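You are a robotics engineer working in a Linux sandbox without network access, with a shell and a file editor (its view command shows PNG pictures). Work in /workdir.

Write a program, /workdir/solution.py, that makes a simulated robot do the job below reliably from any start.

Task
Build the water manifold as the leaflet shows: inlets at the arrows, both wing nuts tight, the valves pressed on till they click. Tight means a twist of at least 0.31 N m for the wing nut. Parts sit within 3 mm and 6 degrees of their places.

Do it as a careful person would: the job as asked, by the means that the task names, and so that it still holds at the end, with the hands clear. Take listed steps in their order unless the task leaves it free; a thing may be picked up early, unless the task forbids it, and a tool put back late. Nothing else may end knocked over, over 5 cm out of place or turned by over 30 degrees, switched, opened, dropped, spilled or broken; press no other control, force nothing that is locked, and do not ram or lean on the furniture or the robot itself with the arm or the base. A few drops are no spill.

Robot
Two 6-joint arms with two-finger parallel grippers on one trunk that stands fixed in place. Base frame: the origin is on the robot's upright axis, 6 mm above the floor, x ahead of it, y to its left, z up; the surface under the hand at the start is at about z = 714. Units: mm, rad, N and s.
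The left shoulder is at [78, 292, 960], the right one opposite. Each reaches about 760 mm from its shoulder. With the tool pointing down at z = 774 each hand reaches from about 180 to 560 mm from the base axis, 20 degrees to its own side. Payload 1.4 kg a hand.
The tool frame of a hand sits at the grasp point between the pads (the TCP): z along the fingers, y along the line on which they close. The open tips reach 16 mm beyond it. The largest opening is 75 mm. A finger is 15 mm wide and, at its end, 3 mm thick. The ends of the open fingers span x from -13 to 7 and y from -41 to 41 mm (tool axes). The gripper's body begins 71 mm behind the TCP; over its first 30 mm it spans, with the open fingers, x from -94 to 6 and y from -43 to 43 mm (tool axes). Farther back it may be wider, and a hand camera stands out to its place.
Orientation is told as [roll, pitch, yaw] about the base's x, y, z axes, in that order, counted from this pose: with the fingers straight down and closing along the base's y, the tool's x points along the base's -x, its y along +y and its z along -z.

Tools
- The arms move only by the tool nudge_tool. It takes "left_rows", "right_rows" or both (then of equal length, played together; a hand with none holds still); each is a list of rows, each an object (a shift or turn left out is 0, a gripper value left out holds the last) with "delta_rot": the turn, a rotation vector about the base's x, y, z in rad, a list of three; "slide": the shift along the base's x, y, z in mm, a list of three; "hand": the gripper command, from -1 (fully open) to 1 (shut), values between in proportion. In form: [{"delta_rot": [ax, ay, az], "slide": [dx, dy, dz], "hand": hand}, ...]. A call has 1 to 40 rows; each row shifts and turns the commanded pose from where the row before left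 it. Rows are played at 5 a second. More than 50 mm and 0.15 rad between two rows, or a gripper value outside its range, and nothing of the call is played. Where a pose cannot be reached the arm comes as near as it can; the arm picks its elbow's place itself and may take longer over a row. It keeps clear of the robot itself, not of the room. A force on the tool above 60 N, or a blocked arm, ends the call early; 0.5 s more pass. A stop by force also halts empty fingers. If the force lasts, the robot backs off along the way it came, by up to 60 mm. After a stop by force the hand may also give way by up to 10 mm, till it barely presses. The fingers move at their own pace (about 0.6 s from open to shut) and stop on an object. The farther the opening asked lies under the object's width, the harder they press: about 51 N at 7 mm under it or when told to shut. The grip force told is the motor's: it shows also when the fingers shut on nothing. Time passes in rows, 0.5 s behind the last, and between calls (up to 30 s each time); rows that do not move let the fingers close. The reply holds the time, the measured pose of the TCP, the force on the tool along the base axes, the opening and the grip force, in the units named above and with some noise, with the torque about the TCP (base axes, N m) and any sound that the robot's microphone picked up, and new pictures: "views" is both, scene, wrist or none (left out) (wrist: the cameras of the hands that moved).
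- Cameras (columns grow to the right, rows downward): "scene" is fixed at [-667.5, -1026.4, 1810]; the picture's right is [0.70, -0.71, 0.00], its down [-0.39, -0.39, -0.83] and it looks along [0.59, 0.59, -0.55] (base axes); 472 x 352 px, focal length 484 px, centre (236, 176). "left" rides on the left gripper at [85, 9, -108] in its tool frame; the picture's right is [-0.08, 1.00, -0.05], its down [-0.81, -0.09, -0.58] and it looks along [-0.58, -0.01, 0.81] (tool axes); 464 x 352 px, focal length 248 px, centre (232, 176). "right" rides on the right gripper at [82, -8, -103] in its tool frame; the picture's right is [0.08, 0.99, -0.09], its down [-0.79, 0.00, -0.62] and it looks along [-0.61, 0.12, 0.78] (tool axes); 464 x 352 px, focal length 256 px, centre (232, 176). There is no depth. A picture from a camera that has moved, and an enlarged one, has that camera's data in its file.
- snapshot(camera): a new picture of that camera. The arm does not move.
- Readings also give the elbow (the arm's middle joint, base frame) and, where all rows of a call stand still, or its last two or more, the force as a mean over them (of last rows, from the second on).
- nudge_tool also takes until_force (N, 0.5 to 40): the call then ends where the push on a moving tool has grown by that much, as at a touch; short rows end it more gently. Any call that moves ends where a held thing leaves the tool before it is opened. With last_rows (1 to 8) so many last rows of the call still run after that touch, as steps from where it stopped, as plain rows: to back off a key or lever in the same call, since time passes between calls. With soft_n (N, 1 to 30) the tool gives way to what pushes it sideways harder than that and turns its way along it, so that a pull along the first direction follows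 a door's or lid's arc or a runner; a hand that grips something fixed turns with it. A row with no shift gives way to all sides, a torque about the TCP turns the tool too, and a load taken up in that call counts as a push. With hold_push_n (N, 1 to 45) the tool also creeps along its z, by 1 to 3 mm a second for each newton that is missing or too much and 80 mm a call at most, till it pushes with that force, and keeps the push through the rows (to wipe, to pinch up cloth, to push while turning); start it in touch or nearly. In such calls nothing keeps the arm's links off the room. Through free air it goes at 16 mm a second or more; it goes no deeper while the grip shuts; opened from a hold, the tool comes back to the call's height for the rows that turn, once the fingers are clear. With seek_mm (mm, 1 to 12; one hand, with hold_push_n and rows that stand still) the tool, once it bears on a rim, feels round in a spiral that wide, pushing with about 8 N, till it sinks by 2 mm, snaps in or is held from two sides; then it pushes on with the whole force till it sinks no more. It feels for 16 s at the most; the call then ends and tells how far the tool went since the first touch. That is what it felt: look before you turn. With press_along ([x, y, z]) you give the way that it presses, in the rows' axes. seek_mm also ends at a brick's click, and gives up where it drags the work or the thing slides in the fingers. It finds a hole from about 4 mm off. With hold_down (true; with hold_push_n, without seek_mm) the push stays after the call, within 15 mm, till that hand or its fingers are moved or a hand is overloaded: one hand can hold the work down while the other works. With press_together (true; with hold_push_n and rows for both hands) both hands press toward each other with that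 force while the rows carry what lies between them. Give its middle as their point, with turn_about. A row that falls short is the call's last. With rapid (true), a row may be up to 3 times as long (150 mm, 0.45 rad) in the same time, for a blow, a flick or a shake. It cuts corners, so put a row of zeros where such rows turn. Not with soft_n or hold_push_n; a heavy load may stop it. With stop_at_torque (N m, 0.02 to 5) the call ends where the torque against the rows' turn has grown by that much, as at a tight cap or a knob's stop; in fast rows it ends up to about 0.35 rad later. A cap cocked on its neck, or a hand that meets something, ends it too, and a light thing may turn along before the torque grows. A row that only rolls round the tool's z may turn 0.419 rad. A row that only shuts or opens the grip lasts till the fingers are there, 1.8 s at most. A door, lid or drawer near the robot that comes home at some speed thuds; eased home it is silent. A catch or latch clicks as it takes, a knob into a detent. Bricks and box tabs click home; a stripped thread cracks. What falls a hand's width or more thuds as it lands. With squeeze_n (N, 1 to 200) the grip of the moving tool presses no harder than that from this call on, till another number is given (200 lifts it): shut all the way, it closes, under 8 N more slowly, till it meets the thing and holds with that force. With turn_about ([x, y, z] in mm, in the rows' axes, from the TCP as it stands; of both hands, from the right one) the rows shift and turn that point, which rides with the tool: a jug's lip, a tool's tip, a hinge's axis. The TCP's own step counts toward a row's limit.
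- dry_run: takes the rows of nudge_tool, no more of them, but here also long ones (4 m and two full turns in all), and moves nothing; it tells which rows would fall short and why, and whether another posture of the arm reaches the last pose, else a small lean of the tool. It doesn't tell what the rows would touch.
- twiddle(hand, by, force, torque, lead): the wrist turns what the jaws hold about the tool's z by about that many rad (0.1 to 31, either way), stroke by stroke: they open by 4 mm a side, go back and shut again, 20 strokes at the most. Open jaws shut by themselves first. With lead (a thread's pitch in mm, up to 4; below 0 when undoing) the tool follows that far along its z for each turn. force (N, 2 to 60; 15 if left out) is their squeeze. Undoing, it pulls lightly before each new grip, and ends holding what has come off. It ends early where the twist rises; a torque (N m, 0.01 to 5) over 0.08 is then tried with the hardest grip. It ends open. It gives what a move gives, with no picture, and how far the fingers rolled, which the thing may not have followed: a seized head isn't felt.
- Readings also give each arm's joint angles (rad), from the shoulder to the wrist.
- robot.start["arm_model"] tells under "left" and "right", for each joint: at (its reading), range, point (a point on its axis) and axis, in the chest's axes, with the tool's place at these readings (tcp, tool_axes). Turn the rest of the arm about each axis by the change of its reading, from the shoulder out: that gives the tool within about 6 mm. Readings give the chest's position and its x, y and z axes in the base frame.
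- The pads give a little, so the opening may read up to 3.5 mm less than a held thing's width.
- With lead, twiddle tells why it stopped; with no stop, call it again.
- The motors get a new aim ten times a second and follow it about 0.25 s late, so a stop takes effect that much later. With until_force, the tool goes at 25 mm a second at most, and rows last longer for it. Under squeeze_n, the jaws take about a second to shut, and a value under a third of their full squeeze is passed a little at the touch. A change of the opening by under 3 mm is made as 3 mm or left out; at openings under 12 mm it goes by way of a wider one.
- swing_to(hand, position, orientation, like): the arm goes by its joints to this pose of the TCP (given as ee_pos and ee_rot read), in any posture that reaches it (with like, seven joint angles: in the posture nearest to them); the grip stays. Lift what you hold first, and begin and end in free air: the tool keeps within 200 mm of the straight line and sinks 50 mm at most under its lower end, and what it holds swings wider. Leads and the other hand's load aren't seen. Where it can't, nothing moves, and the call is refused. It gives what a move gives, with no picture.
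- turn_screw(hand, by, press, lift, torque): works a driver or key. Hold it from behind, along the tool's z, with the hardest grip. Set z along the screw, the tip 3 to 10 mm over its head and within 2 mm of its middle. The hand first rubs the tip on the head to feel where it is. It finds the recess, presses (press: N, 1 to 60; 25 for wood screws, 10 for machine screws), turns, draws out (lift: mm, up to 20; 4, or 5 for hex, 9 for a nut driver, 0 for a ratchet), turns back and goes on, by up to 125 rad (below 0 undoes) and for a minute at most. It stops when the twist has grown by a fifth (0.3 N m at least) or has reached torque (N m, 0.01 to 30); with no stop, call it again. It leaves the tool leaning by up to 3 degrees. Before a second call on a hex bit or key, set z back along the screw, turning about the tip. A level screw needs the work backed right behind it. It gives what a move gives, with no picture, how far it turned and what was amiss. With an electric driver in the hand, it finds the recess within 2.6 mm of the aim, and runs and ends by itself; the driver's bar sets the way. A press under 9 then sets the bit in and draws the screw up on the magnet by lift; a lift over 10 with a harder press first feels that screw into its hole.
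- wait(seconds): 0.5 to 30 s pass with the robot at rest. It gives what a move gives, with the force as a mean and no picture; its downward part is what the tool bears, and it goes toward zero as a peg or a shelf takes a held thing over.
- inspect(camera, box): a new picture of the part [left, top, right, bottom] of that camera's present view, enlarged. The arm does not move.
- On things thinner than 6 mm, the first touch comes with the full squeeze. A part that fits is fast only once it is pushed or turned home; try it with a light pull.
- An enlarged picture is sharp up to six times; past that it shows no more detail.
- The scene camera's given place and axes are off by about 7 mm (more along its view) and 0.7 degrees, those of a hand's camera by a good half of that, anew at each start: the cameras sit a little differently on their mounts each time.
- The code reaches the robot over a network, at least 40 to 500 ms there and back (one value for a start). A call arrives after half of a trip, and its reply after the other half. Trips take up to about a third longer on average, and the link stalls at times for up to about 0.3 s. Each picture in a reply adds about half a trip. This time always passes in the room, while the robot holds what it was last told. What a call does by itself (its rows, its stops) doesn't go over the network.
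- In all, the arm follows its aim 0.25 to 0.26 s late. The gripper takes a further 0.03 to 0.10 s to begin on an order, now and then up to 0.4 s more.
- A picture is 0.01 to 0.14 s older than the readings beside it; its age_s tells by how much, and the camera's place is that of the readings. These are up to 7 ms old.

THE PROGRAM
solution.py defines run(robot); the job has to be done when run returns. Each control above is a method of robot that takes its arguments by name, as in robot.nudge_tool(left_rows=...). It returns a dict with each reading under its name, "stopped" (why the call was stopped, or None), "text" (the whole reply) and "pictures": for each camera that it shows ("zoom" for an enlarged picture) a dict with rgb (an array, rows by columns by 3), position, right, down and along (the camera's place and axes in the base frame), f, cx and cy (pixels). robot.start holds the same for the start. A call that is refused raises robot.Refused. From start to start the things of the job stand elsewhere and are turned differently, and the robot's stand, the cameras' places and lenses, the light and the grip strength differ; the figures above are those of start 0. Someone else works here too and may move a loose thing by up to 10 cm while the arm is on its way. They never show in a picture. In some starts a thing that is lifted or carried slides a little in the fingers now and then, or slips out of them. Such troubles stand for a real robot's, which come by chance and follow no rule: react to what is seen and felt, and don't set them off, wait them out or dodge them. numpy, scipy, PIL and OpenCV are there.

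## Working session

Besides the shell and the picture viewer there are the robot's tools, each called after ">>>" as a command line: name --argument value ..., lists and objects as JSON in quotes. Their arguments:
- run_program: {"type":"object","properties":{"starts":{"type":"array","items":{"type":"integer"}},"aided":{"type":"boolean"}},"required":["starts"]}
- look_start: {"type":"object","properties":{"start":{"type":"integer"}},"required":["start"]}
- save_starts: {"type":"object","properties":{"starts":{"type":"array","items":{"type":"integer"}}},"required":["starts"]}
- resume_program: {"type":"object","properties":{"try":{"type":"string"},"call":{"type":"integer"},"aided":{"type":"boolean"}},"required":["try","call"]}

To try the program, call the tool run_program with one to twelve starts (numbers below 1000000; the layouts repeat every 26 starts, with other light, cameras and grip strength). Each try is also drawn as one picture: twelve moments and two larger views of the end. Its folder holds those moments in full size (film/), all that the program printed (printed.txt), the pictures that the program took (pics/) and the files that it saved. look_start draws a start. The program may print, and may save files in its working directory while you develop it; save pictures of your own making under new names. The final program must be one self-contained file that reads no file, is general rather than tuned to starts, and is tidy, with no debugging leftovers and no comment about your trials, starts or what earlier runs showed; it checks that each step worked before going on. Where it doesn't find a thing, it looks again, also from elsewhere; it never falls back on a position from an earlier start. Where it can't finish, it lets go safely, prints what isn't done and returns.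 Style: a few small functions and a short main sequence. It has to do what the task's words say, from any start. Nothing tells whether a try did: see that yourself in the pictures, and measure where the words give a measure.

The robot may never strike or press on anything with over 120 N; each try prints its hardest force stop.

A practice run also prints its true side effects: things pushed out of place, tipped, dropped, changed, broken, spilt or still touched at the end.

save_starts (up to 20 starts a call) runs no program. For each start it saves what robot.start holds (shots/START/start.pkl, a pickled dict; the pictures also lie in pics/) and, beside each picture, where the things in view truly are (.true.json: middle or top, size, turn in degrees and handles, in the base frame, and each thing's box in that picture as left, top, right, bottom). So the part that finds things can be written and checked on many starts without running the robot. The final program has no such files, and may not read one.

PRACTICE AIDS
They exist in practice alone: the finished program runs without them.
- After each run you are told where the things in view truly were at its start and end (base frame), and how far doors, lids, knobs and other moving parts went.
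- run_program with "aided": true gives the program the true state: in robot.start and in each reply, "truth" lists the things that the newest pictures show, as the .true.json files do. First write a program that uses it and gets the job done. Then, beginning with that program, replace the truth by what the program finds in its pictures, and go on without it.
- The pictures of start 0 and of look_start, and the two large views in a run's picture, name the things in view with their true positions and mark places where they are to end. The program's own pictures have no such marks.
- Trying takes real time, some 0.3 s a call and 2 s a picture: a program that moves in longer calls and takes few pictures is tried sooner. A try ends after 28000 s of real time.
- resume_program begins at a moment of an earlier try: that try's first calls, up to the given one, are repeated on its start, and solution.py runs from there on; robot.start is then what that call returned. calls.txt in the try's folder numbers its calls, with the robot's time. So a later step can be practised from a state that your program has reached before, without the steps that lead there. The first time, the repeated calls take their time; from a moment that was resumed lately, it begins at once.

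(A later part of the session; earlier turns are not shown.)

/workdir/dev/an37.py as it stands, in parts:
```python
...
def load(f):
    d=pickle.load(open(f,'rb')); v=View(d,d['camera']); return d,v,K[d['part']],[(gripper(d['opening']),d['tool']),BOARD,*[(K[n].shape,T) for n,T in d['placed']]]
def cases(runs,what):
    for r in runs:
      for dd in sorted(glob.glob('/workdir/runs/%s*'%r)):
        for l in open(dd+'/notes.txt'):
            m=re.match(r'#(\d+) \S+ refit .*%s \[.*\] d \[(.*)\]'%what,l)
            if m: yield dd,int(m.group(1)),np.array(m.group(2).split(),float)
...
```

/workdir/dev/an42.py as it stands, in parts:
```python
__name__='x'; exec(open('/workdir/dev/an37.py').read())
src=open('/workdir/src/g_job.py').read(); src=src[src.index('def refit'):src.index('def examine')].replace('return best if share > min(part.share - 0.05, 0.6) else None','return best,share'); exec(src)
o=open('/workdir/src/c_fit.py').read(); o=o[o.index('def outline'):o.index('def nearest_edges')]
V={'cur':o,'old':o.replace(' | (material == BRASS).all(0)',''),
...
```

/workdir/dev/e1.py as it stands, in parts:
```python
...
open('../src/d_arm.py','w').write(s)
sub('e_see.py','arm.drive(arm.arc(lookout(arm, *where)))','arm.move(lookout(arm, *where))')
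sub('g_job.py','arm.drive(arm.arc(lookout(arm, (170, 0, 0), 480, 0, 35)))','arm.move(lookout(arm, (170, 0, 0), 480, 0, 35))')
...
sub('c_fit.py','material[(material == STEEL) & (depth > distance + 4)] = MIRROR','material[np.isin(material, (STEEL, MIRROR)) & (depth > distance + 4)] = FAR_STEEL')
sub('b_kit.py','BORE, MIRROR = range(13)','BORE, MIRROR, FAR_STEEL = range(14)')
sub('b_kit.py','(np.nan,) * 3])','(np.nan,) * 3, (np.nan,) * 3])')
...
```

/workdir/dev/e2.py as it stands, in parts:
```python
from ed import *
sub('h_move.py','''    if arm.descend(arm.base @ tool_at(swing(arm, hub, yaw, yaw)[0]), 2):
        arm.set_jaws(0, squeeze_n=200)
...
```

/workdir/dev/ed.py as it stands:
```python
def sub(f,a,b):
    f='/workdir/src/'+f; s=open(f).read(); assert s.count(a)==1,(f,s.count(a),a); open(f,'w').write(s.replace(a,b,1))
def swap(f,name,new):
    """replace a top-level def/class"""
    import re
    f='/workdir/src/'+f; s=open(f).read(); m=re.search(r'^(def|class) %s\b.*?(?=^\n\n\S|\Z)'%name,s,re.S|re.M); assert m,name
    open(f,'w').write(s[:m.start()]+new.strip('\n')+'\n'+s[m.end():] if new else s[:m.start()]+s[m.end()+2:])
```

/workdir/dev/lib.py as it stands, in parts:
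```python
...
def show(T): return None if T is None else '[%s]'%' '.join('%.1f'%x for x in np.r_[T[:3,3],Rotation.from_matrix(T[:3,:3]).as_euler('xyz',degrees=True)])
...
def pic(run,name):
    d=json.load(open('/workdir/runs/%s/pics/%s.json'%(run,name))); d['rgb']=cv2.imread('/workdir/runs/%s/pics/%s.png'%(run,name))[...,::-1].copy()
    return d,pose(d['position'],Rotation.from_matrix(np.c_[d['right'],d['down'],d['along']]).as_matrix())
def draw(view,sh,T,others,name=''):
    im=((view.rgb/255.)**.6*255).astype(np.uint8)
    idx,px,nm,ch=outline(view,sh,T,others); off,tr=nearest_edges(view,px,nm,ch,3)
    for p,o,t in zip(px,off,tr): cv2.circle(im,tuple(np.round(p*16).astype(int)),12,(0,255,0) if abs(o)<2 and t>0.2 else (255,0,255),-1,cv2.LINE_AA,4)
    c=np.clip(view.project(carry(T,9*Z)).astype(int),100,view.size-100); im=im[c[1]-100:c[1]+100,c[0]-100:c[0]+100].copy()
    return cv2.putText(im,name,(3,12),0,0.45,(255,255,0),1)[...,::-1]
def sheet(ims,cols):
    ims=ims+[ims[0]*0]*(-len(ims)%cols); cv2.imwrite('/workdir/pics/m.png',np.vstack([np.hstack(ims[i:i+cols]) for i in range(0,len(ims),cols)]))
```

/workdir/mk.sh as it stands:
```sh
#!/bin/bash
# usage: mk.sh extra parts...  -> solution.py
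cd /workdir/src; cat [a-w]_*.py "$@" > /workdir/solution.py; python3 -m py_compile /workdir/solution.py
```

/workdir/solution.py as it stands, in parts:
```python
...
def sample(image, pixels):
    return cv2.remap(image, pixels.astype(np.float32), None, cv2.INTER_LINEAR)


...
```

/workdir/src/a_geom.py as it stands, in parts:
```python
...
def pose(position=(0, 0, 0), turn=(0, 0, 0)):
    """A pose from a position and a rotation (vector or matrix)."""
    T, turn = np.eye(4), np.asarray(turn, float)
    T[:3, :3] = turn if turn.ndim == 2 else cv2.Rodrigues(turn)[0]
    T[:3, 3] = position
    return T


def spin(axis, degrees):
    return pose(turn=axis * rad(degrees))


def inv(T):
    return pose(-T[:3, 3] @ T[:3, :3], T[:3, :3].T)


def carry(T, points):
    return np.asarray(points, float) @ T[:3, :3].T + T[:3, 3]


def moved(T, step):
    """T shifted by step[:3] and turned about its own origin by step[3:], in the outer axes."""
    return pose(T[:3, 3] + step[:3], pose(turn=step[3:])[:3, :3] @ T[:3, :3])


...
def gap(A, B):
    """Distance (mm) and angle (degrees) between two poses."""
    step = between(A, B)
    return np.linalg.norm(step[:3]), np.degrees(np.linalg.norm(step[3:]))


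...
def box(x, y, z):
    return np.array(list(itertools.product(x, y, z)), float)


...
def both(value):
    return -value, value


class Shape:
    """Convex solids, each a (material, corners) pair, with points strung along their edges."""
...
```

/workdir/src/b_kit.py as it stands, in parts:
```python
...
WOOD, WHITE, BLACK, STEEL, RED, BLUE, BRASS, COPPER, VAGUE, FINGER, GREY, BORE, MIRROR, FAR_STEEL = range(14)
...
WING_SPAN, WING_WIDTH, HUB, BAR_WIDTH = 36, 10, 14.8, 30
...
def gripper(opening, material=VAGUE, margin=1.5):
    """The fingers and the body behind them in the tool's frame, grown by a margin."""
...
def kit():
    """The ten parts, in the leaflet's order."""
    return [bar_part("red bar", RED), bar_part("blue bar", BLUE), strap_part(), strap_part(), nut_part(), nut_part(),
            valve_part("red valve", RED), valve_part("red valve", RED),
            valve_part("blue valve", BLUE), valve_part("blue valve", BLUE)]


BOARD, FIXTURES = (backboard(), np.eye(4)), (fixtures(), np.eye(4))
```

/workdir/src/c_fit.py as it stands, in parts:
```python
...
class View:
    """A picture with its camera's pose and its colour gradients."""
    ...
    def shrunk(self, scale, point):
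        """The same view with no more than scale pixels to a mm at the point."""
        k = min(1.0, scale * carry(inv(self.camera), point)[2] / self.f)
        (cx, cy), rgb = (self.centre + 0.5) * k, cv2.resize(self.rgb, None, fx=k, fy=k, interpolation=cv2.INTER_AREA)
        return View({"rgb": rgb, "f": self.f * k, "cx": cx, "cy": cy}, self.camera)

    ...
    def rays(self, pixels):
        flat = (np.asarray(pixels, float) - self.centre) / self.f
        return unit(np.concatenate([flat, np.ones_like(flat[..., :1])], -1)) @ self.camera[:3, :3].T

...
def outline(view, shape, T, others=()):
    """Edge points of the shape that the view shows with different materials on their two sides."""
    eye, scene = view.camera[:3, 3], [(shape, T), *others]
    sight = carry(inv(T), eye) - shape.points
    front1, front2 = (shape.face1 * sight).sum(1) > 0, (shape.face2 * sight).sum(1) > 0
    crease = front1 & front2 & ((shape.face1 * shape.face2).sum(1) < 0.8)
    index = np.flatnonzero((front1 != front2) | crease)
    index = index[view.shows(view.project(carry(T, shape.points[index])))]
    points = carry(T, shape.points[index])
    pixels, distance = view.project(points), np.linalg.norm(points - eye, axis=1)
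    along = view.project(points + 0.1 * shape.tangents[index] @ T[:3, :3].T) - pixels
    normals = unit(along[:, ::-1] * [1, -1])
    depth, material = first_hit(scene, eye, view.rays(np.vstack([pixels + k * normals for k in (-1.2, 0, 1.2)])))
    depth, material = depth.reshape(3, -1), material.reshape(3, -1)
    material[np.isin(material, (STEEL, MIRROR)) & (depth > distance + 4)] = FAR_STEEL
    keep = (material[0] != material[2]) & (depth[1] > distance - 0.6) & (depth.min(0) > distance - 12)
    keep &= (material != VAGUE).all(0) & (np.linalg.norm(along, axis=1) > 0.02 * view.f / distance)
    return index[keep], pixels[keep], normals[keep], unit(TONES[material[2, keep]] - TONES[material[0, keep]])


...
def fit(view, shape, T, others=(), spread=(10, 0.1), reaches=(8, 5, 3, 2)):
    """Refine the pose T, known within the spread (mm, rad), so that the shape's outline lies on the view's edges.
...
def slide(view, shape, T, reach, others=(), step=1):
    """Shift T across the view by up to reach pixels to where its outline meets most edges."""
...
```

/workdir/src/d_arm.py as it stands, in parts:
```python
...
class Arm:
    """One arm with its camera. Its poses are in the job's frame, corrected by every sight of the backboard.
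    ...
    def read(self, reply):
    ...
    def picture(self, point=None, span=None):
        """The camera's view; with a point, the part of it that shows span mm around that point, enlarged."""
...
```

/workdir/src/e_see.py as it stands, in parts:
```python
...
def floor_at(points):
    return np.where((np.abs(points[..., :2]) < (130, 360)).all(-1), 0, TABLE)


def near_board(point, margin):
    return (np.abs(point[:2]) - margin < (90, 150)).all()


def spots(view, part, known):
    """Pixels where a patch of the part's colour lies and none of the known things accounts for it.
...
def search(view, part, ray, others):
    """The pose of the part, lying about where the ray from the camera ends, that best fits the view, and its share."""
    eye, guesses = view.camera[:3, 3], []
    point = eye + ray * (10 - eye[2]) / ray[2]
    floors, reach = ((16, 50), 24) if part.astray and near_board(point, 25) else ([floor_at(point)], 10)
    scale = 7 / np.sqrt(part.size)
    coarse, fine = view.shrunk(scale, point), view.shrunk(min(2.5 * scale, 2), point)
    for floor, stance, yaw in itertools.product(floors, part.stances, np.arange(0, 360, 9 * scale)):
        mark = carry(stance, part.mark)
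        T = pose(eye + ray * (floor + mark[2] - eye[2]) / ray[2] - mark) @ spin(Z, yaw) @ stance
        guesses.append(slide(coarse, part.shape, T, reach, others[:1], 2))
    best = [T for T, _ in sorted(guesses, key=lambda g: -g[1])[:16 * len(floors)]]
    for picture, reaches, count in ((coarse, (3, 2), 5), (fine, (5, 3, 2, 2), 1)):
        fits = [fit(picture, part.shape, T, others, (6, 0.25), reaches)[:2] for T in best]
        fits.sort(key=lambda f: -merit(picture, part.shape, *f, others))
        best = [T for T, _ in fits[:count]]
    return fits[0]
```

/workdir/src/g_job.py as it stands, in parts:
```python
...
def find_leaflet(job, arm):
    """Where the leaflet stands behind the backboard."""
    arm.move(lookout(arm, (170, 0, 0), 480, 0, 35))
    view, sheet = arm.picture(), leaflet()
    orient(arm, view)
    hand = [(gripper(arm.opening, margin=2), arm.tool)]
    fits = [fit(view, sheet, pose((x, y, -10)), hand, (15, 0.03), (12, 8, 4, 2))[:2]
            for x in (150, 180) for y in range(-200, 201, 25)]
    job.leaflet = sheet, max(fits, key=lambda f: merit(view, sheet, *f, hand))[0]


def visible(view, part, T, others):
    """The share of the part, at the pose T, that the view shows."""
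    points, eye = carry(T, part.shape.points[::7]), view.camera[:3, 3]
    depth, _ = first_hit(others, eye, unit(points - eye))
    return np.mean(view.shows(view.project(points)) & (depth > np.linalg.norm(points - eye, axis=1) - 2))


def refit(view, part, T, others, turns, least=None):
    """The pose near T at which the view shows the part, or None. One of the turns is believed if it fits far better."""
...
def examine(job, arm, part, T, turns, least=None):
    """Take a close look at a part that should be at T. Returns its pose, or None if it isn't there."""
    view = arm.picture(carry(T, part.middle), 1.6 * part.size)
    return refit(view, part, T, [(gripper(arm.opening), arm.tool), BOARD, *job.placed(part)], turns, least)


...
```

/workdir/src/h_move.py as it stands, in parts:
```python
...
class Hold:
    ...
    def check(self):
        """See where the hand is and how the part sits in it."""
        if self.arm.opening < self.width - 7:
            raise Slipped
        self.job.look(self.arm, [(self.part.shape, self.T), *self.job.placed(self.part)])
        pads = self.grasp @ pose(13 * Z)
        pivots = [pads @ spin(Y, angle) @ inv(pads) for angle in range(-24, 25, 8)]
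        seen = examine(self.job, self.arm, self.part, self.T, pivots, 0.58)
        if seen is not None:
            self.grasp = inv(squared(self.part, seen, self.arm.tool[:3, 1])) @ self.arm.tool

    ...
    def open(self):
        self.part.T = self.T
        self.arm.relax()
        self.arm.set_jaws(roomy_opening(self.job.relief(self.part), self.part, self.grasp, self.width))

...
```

View /workdir/pics/m.png

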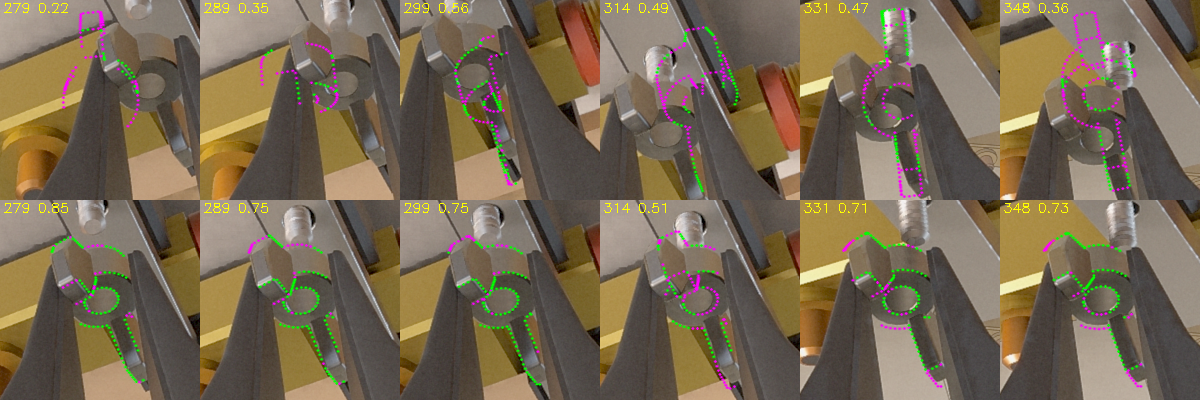

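```bash
cd /workdir && cat > dev/t34.py <<'E'
exec(open('/workdir/dev/lib.py').read()); import re,collections
S=collections.defaultdict(list)
for dd in sorted(glob.glob('/workdir/runs/054*')+glob.glob('/workdir/runs/049*')):
    for l in open(dd+'/notes.txt'):
        m=re.match(r'#(\d+) \S+ refit (.*?) \[.*\] d \[(.*)\] (\S+)',l)
        if not m: continue
        d=pickle.load(open(dd+'/d/v%04d.pkl'%int(m[1]),'rb')); st=np.array(m[3].split(),float)/[1,1,1,57.3,57.3,57.3]
        tip=carry(d['tool'],13*Z); p=carry(inv(d['T']),tip); kind=m[2].split()[-1]
        if d['part']!=m[2] or np.linalg.norm(p[1:]-[0,{'bar':15,'strap':5,'nut':9,'valve':30}[kind]])>{'valve':28}.get(kind,15) or (kind=='valve' and 26<d['opening']<50): continue
        S[kind].append((abs((carry(moved(d['T'],st),p)-tip)@d['tool'][:3,1]),float(m[4]),np.linalg.norm(st[3:])*57.3,dd[-3:],m[1]))
for k,v in S.items():
    a=np.array([x[:3] for x in v]); print(k,len(v),'side',np.percentile(a[:,0],[50,90,99]).round(1),'share',np.percentile(a[:,1],[1,10,50]).round(2),['%.1f %.2f %.0f %s:%s'%x for x in sorted(v)[-4:]])
E
python3 dev/t34.py 2>&1 | tail -5
cat > dev/t35.py <<'E'
exec(open('/workdir/dev/lib.py').read()); import types
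R='056_start10419'; arm=Arm(types.SimpleNamespace(start=pickle.load(open('/workdir/shots/10419/start.pkl','rb'))),'left')
parts=kit(); nut=parts[4]; J=pose((459,72,744))@spin(Z,2); nut.astray=True
placed=[(parts[i].shape,T) for i,T in pickle.load(open('/workdir/dev/c10419.pkl','rb'))[1]]
wide=sorted(int(os.path.basename(f).split('_')[0]) for f in glob.glob('/workdir/runs/%s/pics/*_left.png'%R)); cases=[]
for n in (671,695,701,708,712,732,745,782,788,795,810,816,823):
    w=max(x for x in wide if x<n); d,C=pic(R,'%d_left'%w); v=View(d,inv(J)@C); oth=[(gripper(75,margin=2),v.camera@inv(arm.mount)),*placed]
    best=max((fit(v,BOARD[0],slide(v,BOARD[0],pose((x,y,0)),30,oth,2)[0],oth,(20,.08),(14,8,4,3,2)) for x in (-15,15) for y in (-15,15)),key=lambda f:f[1])
    cam=inv(best[0])@v.camera; cases.append((n,pic(R,'%d_zoom'%n)[0],cam,cam@inv(arm.mount),d))
pickle.dump(cases,open('/workdir/dev/c10419b.pkl','wb'))
E
cat > dev/t36.py <<'E'
exec(open('/workdir/dev/lib.py').read())
parts=kit(); nut=parts[4]; nut.astray=True; ims=[]
placed=[(parts[i].shape,T) for i,T in pickle.load(open('/workdir/dev/c10419.pkl','rb'))[1]]
for n,d,cam,tool,w in pickle.load(open('/workdir/dev/c10419b.pkl','rb'))[1:]:
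    v=View(d,cam); W=View(w,cam); oth=[(gripper(75,margin=2),tool),BOARD,*placed]
    sp=spots(W,nut,oth); c=v.rays(v.size/2); s=max(sp,key=lambda s:W.rays(s)@c)
    T,sh=search(v,nut,W.rays(s),oth); print(n,show(T),'%.2f %.2f'%(sh,visible(v,nut,T,oth))); ims.append(draw(v,nut.shape,T,oth,'%d %.2f'%(n,sh)))
sheet(ims,6)
E
python3 dev/t35.py 2>&1 | tail -3; python3 dev/t36.py 2>&1 | tail -13
```

```text
bar 237 side [0.2 0.5 1. ] share [0.6  0.68 0.87] ['0.9 0.61 1 137:92', '1.0 0.87 1 143:214', '3.0 0.65 5 137:70', '6.1 0.61 7 137:163']
strap 170 side [0.1 0.5 1.1] share [0.59 0.67 0.8 ] ['0.9 0.67 2 137:348', '1.0 0.71 2 137:336', '1.3 0.91 7 133:323', '1.3 0.86 8 133:297']
nut 278 side [0.1 0.4 1.2] share [0.58 0.68 0.79] ['1.2 0.94 5 139:601', '1.2 0.89 15 131:225', '2.1 0.53 14 148:530', '2.2 0.80 8 148:527']
valve 475 side [0.1 0.2 0.7] share [0.74 0.85 0.96] ['0.7 0.79 5 155:857', '0.9 0.82 14 171:1097', '0.9 0.96 1 152:1310', '1.6 0.78 11 133:1296']
745 [2.2 42.4 25.7 112.2 5.4 -30.8] 0.49 0.94
782 [-25.7 7.7 50.3 111.3 9.7 -85.8] 0.77 0.31
788 [-32.9 15.4 17.2 95.7 17.9 79.9] 0.44 0.24
795 [-5.7 24.3 27.1 119.2 -1.2 -30.2] 0.61 0.95
810 [-20.5 44.7 2.6 0.3 -1.5 142.9] 0.44 0.06
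816 [-15.6 42.9 30.2 89.2 6.2 52.3] 0.43 1.00
823 [-29.4 -2.4 30.2 89.8 -18.0 -82.3] 0.00 0.00
Traceback (most recent call last):
  File "src", line 405, in edge_strength
  File "src", line 405, in <genexpr>
  File "src", line 414, in sample
cv2.error: OpenCV(4.12.0) /io/opencv/modules/imgproc/src/imgwarp.cpp:1703: error: (-215:Assertion failed) !_map1.empty() in function 'remap'
```

View /workdir/pics/m.png

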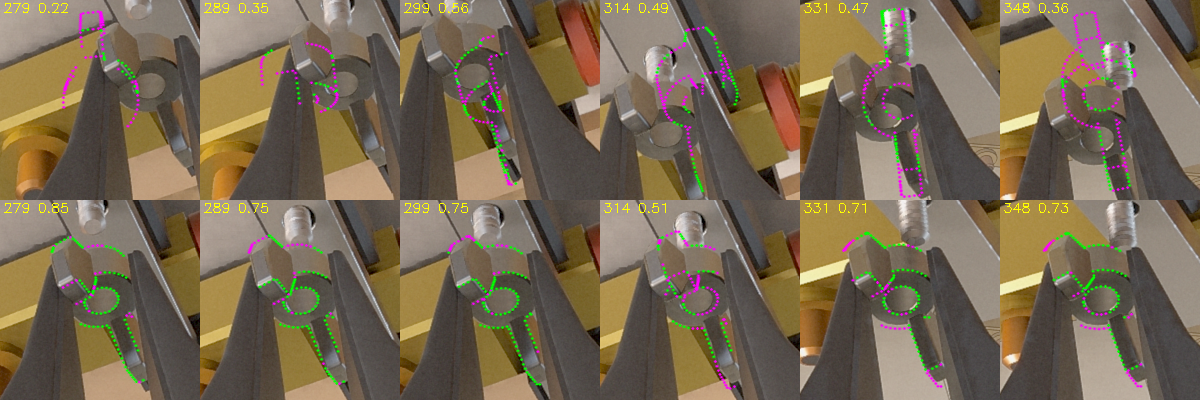

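```bash
cd /workdir && sed -i 's/off,tr=nearest_edges(view,px,nm,ch,3)$/off,tr=nearest_edges(view,px,nm,ch,3) if len(idx) else ([],[])/' dev/lib.py && python3 dev/t36.py 2>&1 | head -6
```

```text
695 [1.5 43.7 24.9 119.9 -1.1 -36.8] 0.44 0.94
701 [-36.1 34.9 46.7 6.3 1.4 89.5] 0.50 0.54
708 [-25.1 17.3 50.5 -9.1 -0.7 -89.2] 0.48 1.00
712 [-24.9 59.1 53.1 -9.0 -0.5 -89.6] 0.49 1.00
732 [6.4 47.4 23.1 86.9 25.6 -57.4] 0.40 1.00
745 [2.2 42.4 25.7 112.2 5.4 -30.8] 0.49 0.94
```

View /workdir/pics/m.png

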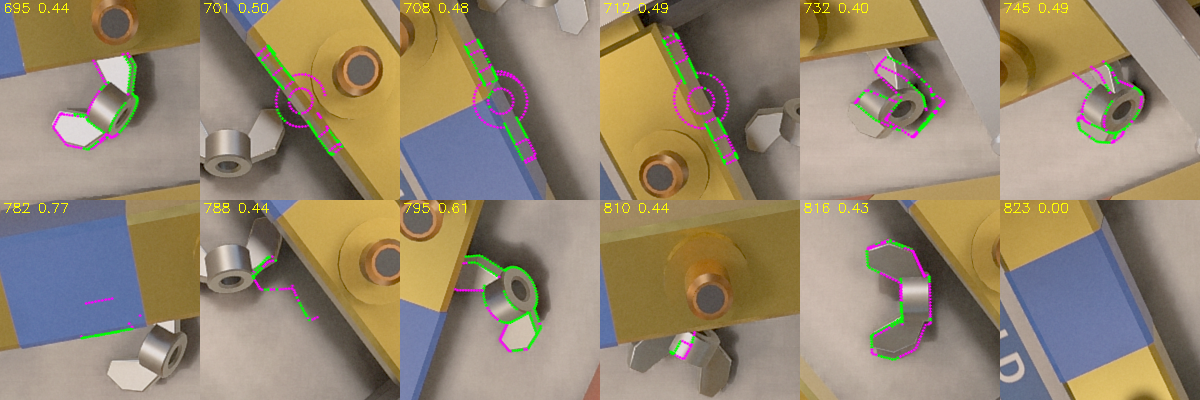

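```bash
cd /workdir/dev && python3 - <<'E'
from ed import *
sub('c_fit.py',"""    material[np.isin(material, (STEEL, MIRROR)) & (depth > distance + 4)] = FAR_STEEL
""","""    material[(material == STEEL) & (material == WHITE).any(0)] = MIRROR    # either of the two may look lighter
    material[np.isin(material, (STEEL, MIRROR)) & (depth > distance + 4)] = FAR_STEEL
""")
sub('h_move.py',"""        pivots = [pads @ spin(Y, angle) @ inv(pads) for angle in range(-24, 25, 8)]
        seen = examine(self.job, self.arm, self.part, self.T, pivots, 0.58)
        if seen is not None:
""","""        turns = [pads @ spin(Y, angle) @ inv(pads) for angle in range(-24, 25, 8)]
        if self.width == HUB:
            turns += [spin(Z, angle) for angle in (-30, -20, -10, 10, 20, 30)]
        seen = examine(self.job, self.arm, self.part, self.T, turns, 0.58)
        if seen is not None and abs((inv(self.arm.tool) @ seen @ pads)[1, 3]) < 2.5:
""")
sub('h_move.py','''"""See where the hand is and how the part sits in it."""''','''"""See where the hand is and how the part sits in it: it may have slid or turned, but only between the pads."""''')
swap('b_kit.py','leaflet','''
def leaflet(material=VAGUE):
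    """The sheet on its stand, in strips, from the middle of its lower edge."""
    strips = [box((s, s + 11), both(210), (-0.5, 0)) for s in range(0, 297, 11)]
    return Shape([(material, carry(spin(Y, -60), strip)) for strip in strips], 12)
''')
sub('g_job.py',"arm.picture(), leaflet()","arm.picture(), leaflet(WHITE)")
sub('g_job.py',"job.leaflet = sheet, max","job.leaflet = leaflet(), max")
E
cd .. && python3 dev/t36.py 2>&1 | tail -12; cat > dev/t37.py <<'E'
exec(open('/workdir/dev/lib.py').read()); import re,collections
K={p.name:p for p in kit()}; S=collections.defaultdict(list)
for dd in sorted(glob.glob('/workdir/runs/054*')):
    for l in open(dd+'/notes.txt'):
        m=re.match(r'#(\d+) \S+ refit (wing nut|strap) (\[.*\] d \[(.*)\]|None d None) (\S+)',l)
        if not m: continue
        d=pickle.load(open(dd+'/d/v%04d.pkl'%int(m[1]),'rb')); p=K[m[2]]
        if d['part']!=m[2]: continue
        v=View(d,d['camera']); oth=[(gripper(d['opening']),d['tool']),BOARD,*[(K[n].shape,T) for n,T in d['placed']]]
        pads=inv(d['T'])@d['tool']@pose(13*Z); held=np.linalg.norm(pads[1:3,3]-[0,7])<15
        turns=[pads@spin(Y,a)@inv(pads) for a in range(-24,25,8)]+[spin(Z,a) for a in (-30,-20,-10,10,20,30)]*(p.name=='wing nut' and 12<d['opening']<17) if held else p.turns
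        T=refit(v,p,d['T'],oth,turns,0.58 if held else None); old=m[4] and moved(d['T'],np.array(m[4].split(),float)/[1,1,1,57.3,57.3,57.3])
        g=(0,0) if T is None and old is None else (99,0) if T is None else (88,0) if old is None else gap(T,old)
        S[p.name,held].append((*g,dd[-3:],m[1],m[5],0 if T is None else fit(v.shrunk(21/np.sqrt(p.size),T[:3,3]),p.shape,T,oth,(3,.1),(2,))[1]))
for k,v in S.items():
    a=np.array([x[:2] for x in v]); print(k,len(v),np.percentile(a,[50,90],axis=0).round(1).tolist(),['%.1f %.0f %s:%s %s>%.2f'%x for x in v if x[0]>2 or x[1]>5])
E
time python3 dev/t37.py 2>&1 | tail -5
```

```text
695 [1.3 43.2 24.5 114.9 4.5 -40.0] 0.63 0.93
701 [-5.8 35.8 34.3 121.3 -2.7 -40.3] 0.84 1.00
708 [-25.0 14.3 50.4 8.5 -1.4 90.4] 0.51 1.00
712 [-25.2 59.5 52.5 -9.0 -1.1 -89.5] 0.54 1.00
732 [6.8 47.1 23.2 88.9 25.2 -58.4] 0.43 1.00
745 [6.7 48.3 21.1 89.6 21.8 -59.4] 0.55 0.91
782 [-25.6 3.6 50.3 111.0 6.5 -87.2] 0.73 0.31
788 [-32.9 15.4 17.2 95.7 17.9 79.9] 0.44 0.24
795 [-5.4 23.9 25.6 120.1 1.4 -30.1] 0.81 0.95
810 [-35.5 45.5 49.4 115.6 -0.9 26.0] 0.68 0.20
816 [-15.6 42.9 28.8 91.1 1.3 52.3] 0.81 1.00
823 [-29.4 -2.4 30.2 89.8 -18.0 -82.3] 0.00 0.00
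('strap', np.False_) 49 [[0.0, 0.0], [0.1, 0.1]] []
('strap', np.True_) 83 [[0.1, 0.1], [0.1, 0.3]] []
('wing nut', np.False_) 104 [[0.1, 0.1], [0.1, 0.2]] []
('wing nut', np.True_) 139 [[0.0, 0.1], [0.1, 0.1]] ['88.0 0 159:273 0.54>0.63']
real	1m40.927s
user	1m36.976s
sys	0m0.982s
```

```bash
cd /workdir/dev && python3 - <<'E'
from ed import *
sub('e_see.py',"""    floors, reach = ((16, 50), 24) if part.astray and near_board(point, 25) else ([floor_at(point)], 10)
""","""    on_board = part.astray and near_board(point, 25)
    floors, reach, scene = ((16, 50), 24, others) if on_board else ([floor_at(point)], 10, others[:1])
""")
sub('e_see.py',"reach, others[:1], 2))","reach, scene, 2))")
E
cd .. && time python3 dev/t36.py 2>&1 | tail -12
```

```text
695 [1.3 43.2 24.5 114.9 4.5 -40.0] 0.63 0.93
701 [-5.8 35.8 34.3 121.3 -2.7 -40.3] 0.84 1.00
708 [-16.6 -0.5 31.9 84.1 -1.8 -89.8] 0.53 0.85
712 [-25.2 59.5 52.5 -9.0 -1.1 -89.5] 0.54 1.00
732 [-4.5 54.5 18.9 92.5 -15.4 -13.9] 0.49 0.80
745 [2.5 42.3 25.4 114.0 3.4 -33.0] 0.54 0.94
782 [-4.4 24.5 23.5 119.7 1.9 -28.6] 0.73 0.85
788 [-5.9 0.1 18.7 125.7 3.2 -35.0] 0.52 0.59
795 [-5.4 23.9 25.6 120.1 1.4 -30.1] 0.81 0.95
810 [-15.5 42.8 21.9 90.0 17.0 52.4] 0.75 0.80
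816 [-15.6 42.9 28.8 91.1 1.3 52.3] 0.81 1.00
823 [-17.0 -1.7 29.0 87.4 -0.5 -88.6] 0.53 0.85
real	1m24.725s
user	1m7.020s
sys	0m16.304s
```

```bash
cd /workdir && ./mk.sh && awk 'length>120' solution.py; mkdir -p old/src_057 && cp src/*.py old/src_057/; diff old/solution_056.py solution.py | grep '^[<>]' | wc -l; md5sum solution.py; python3 -c "
import random; random.seed()
L=[19]+random.sample([l for l in range(26) if l!=19],11); print(L); print([26*random.randrange(600,30000)+l for l in L])"
```

```text
25
e67ed6a3d5a086c43db6ae4e1e891eb6  solution.py
[19, 22, 18, 10, 3, 23, 5, 4, 16, 15, 11, 8]
[76329, 196868, 369764, 532724, 499983, 736343, 761935, 146982, 522304, 432993, 529657, 260476]
```

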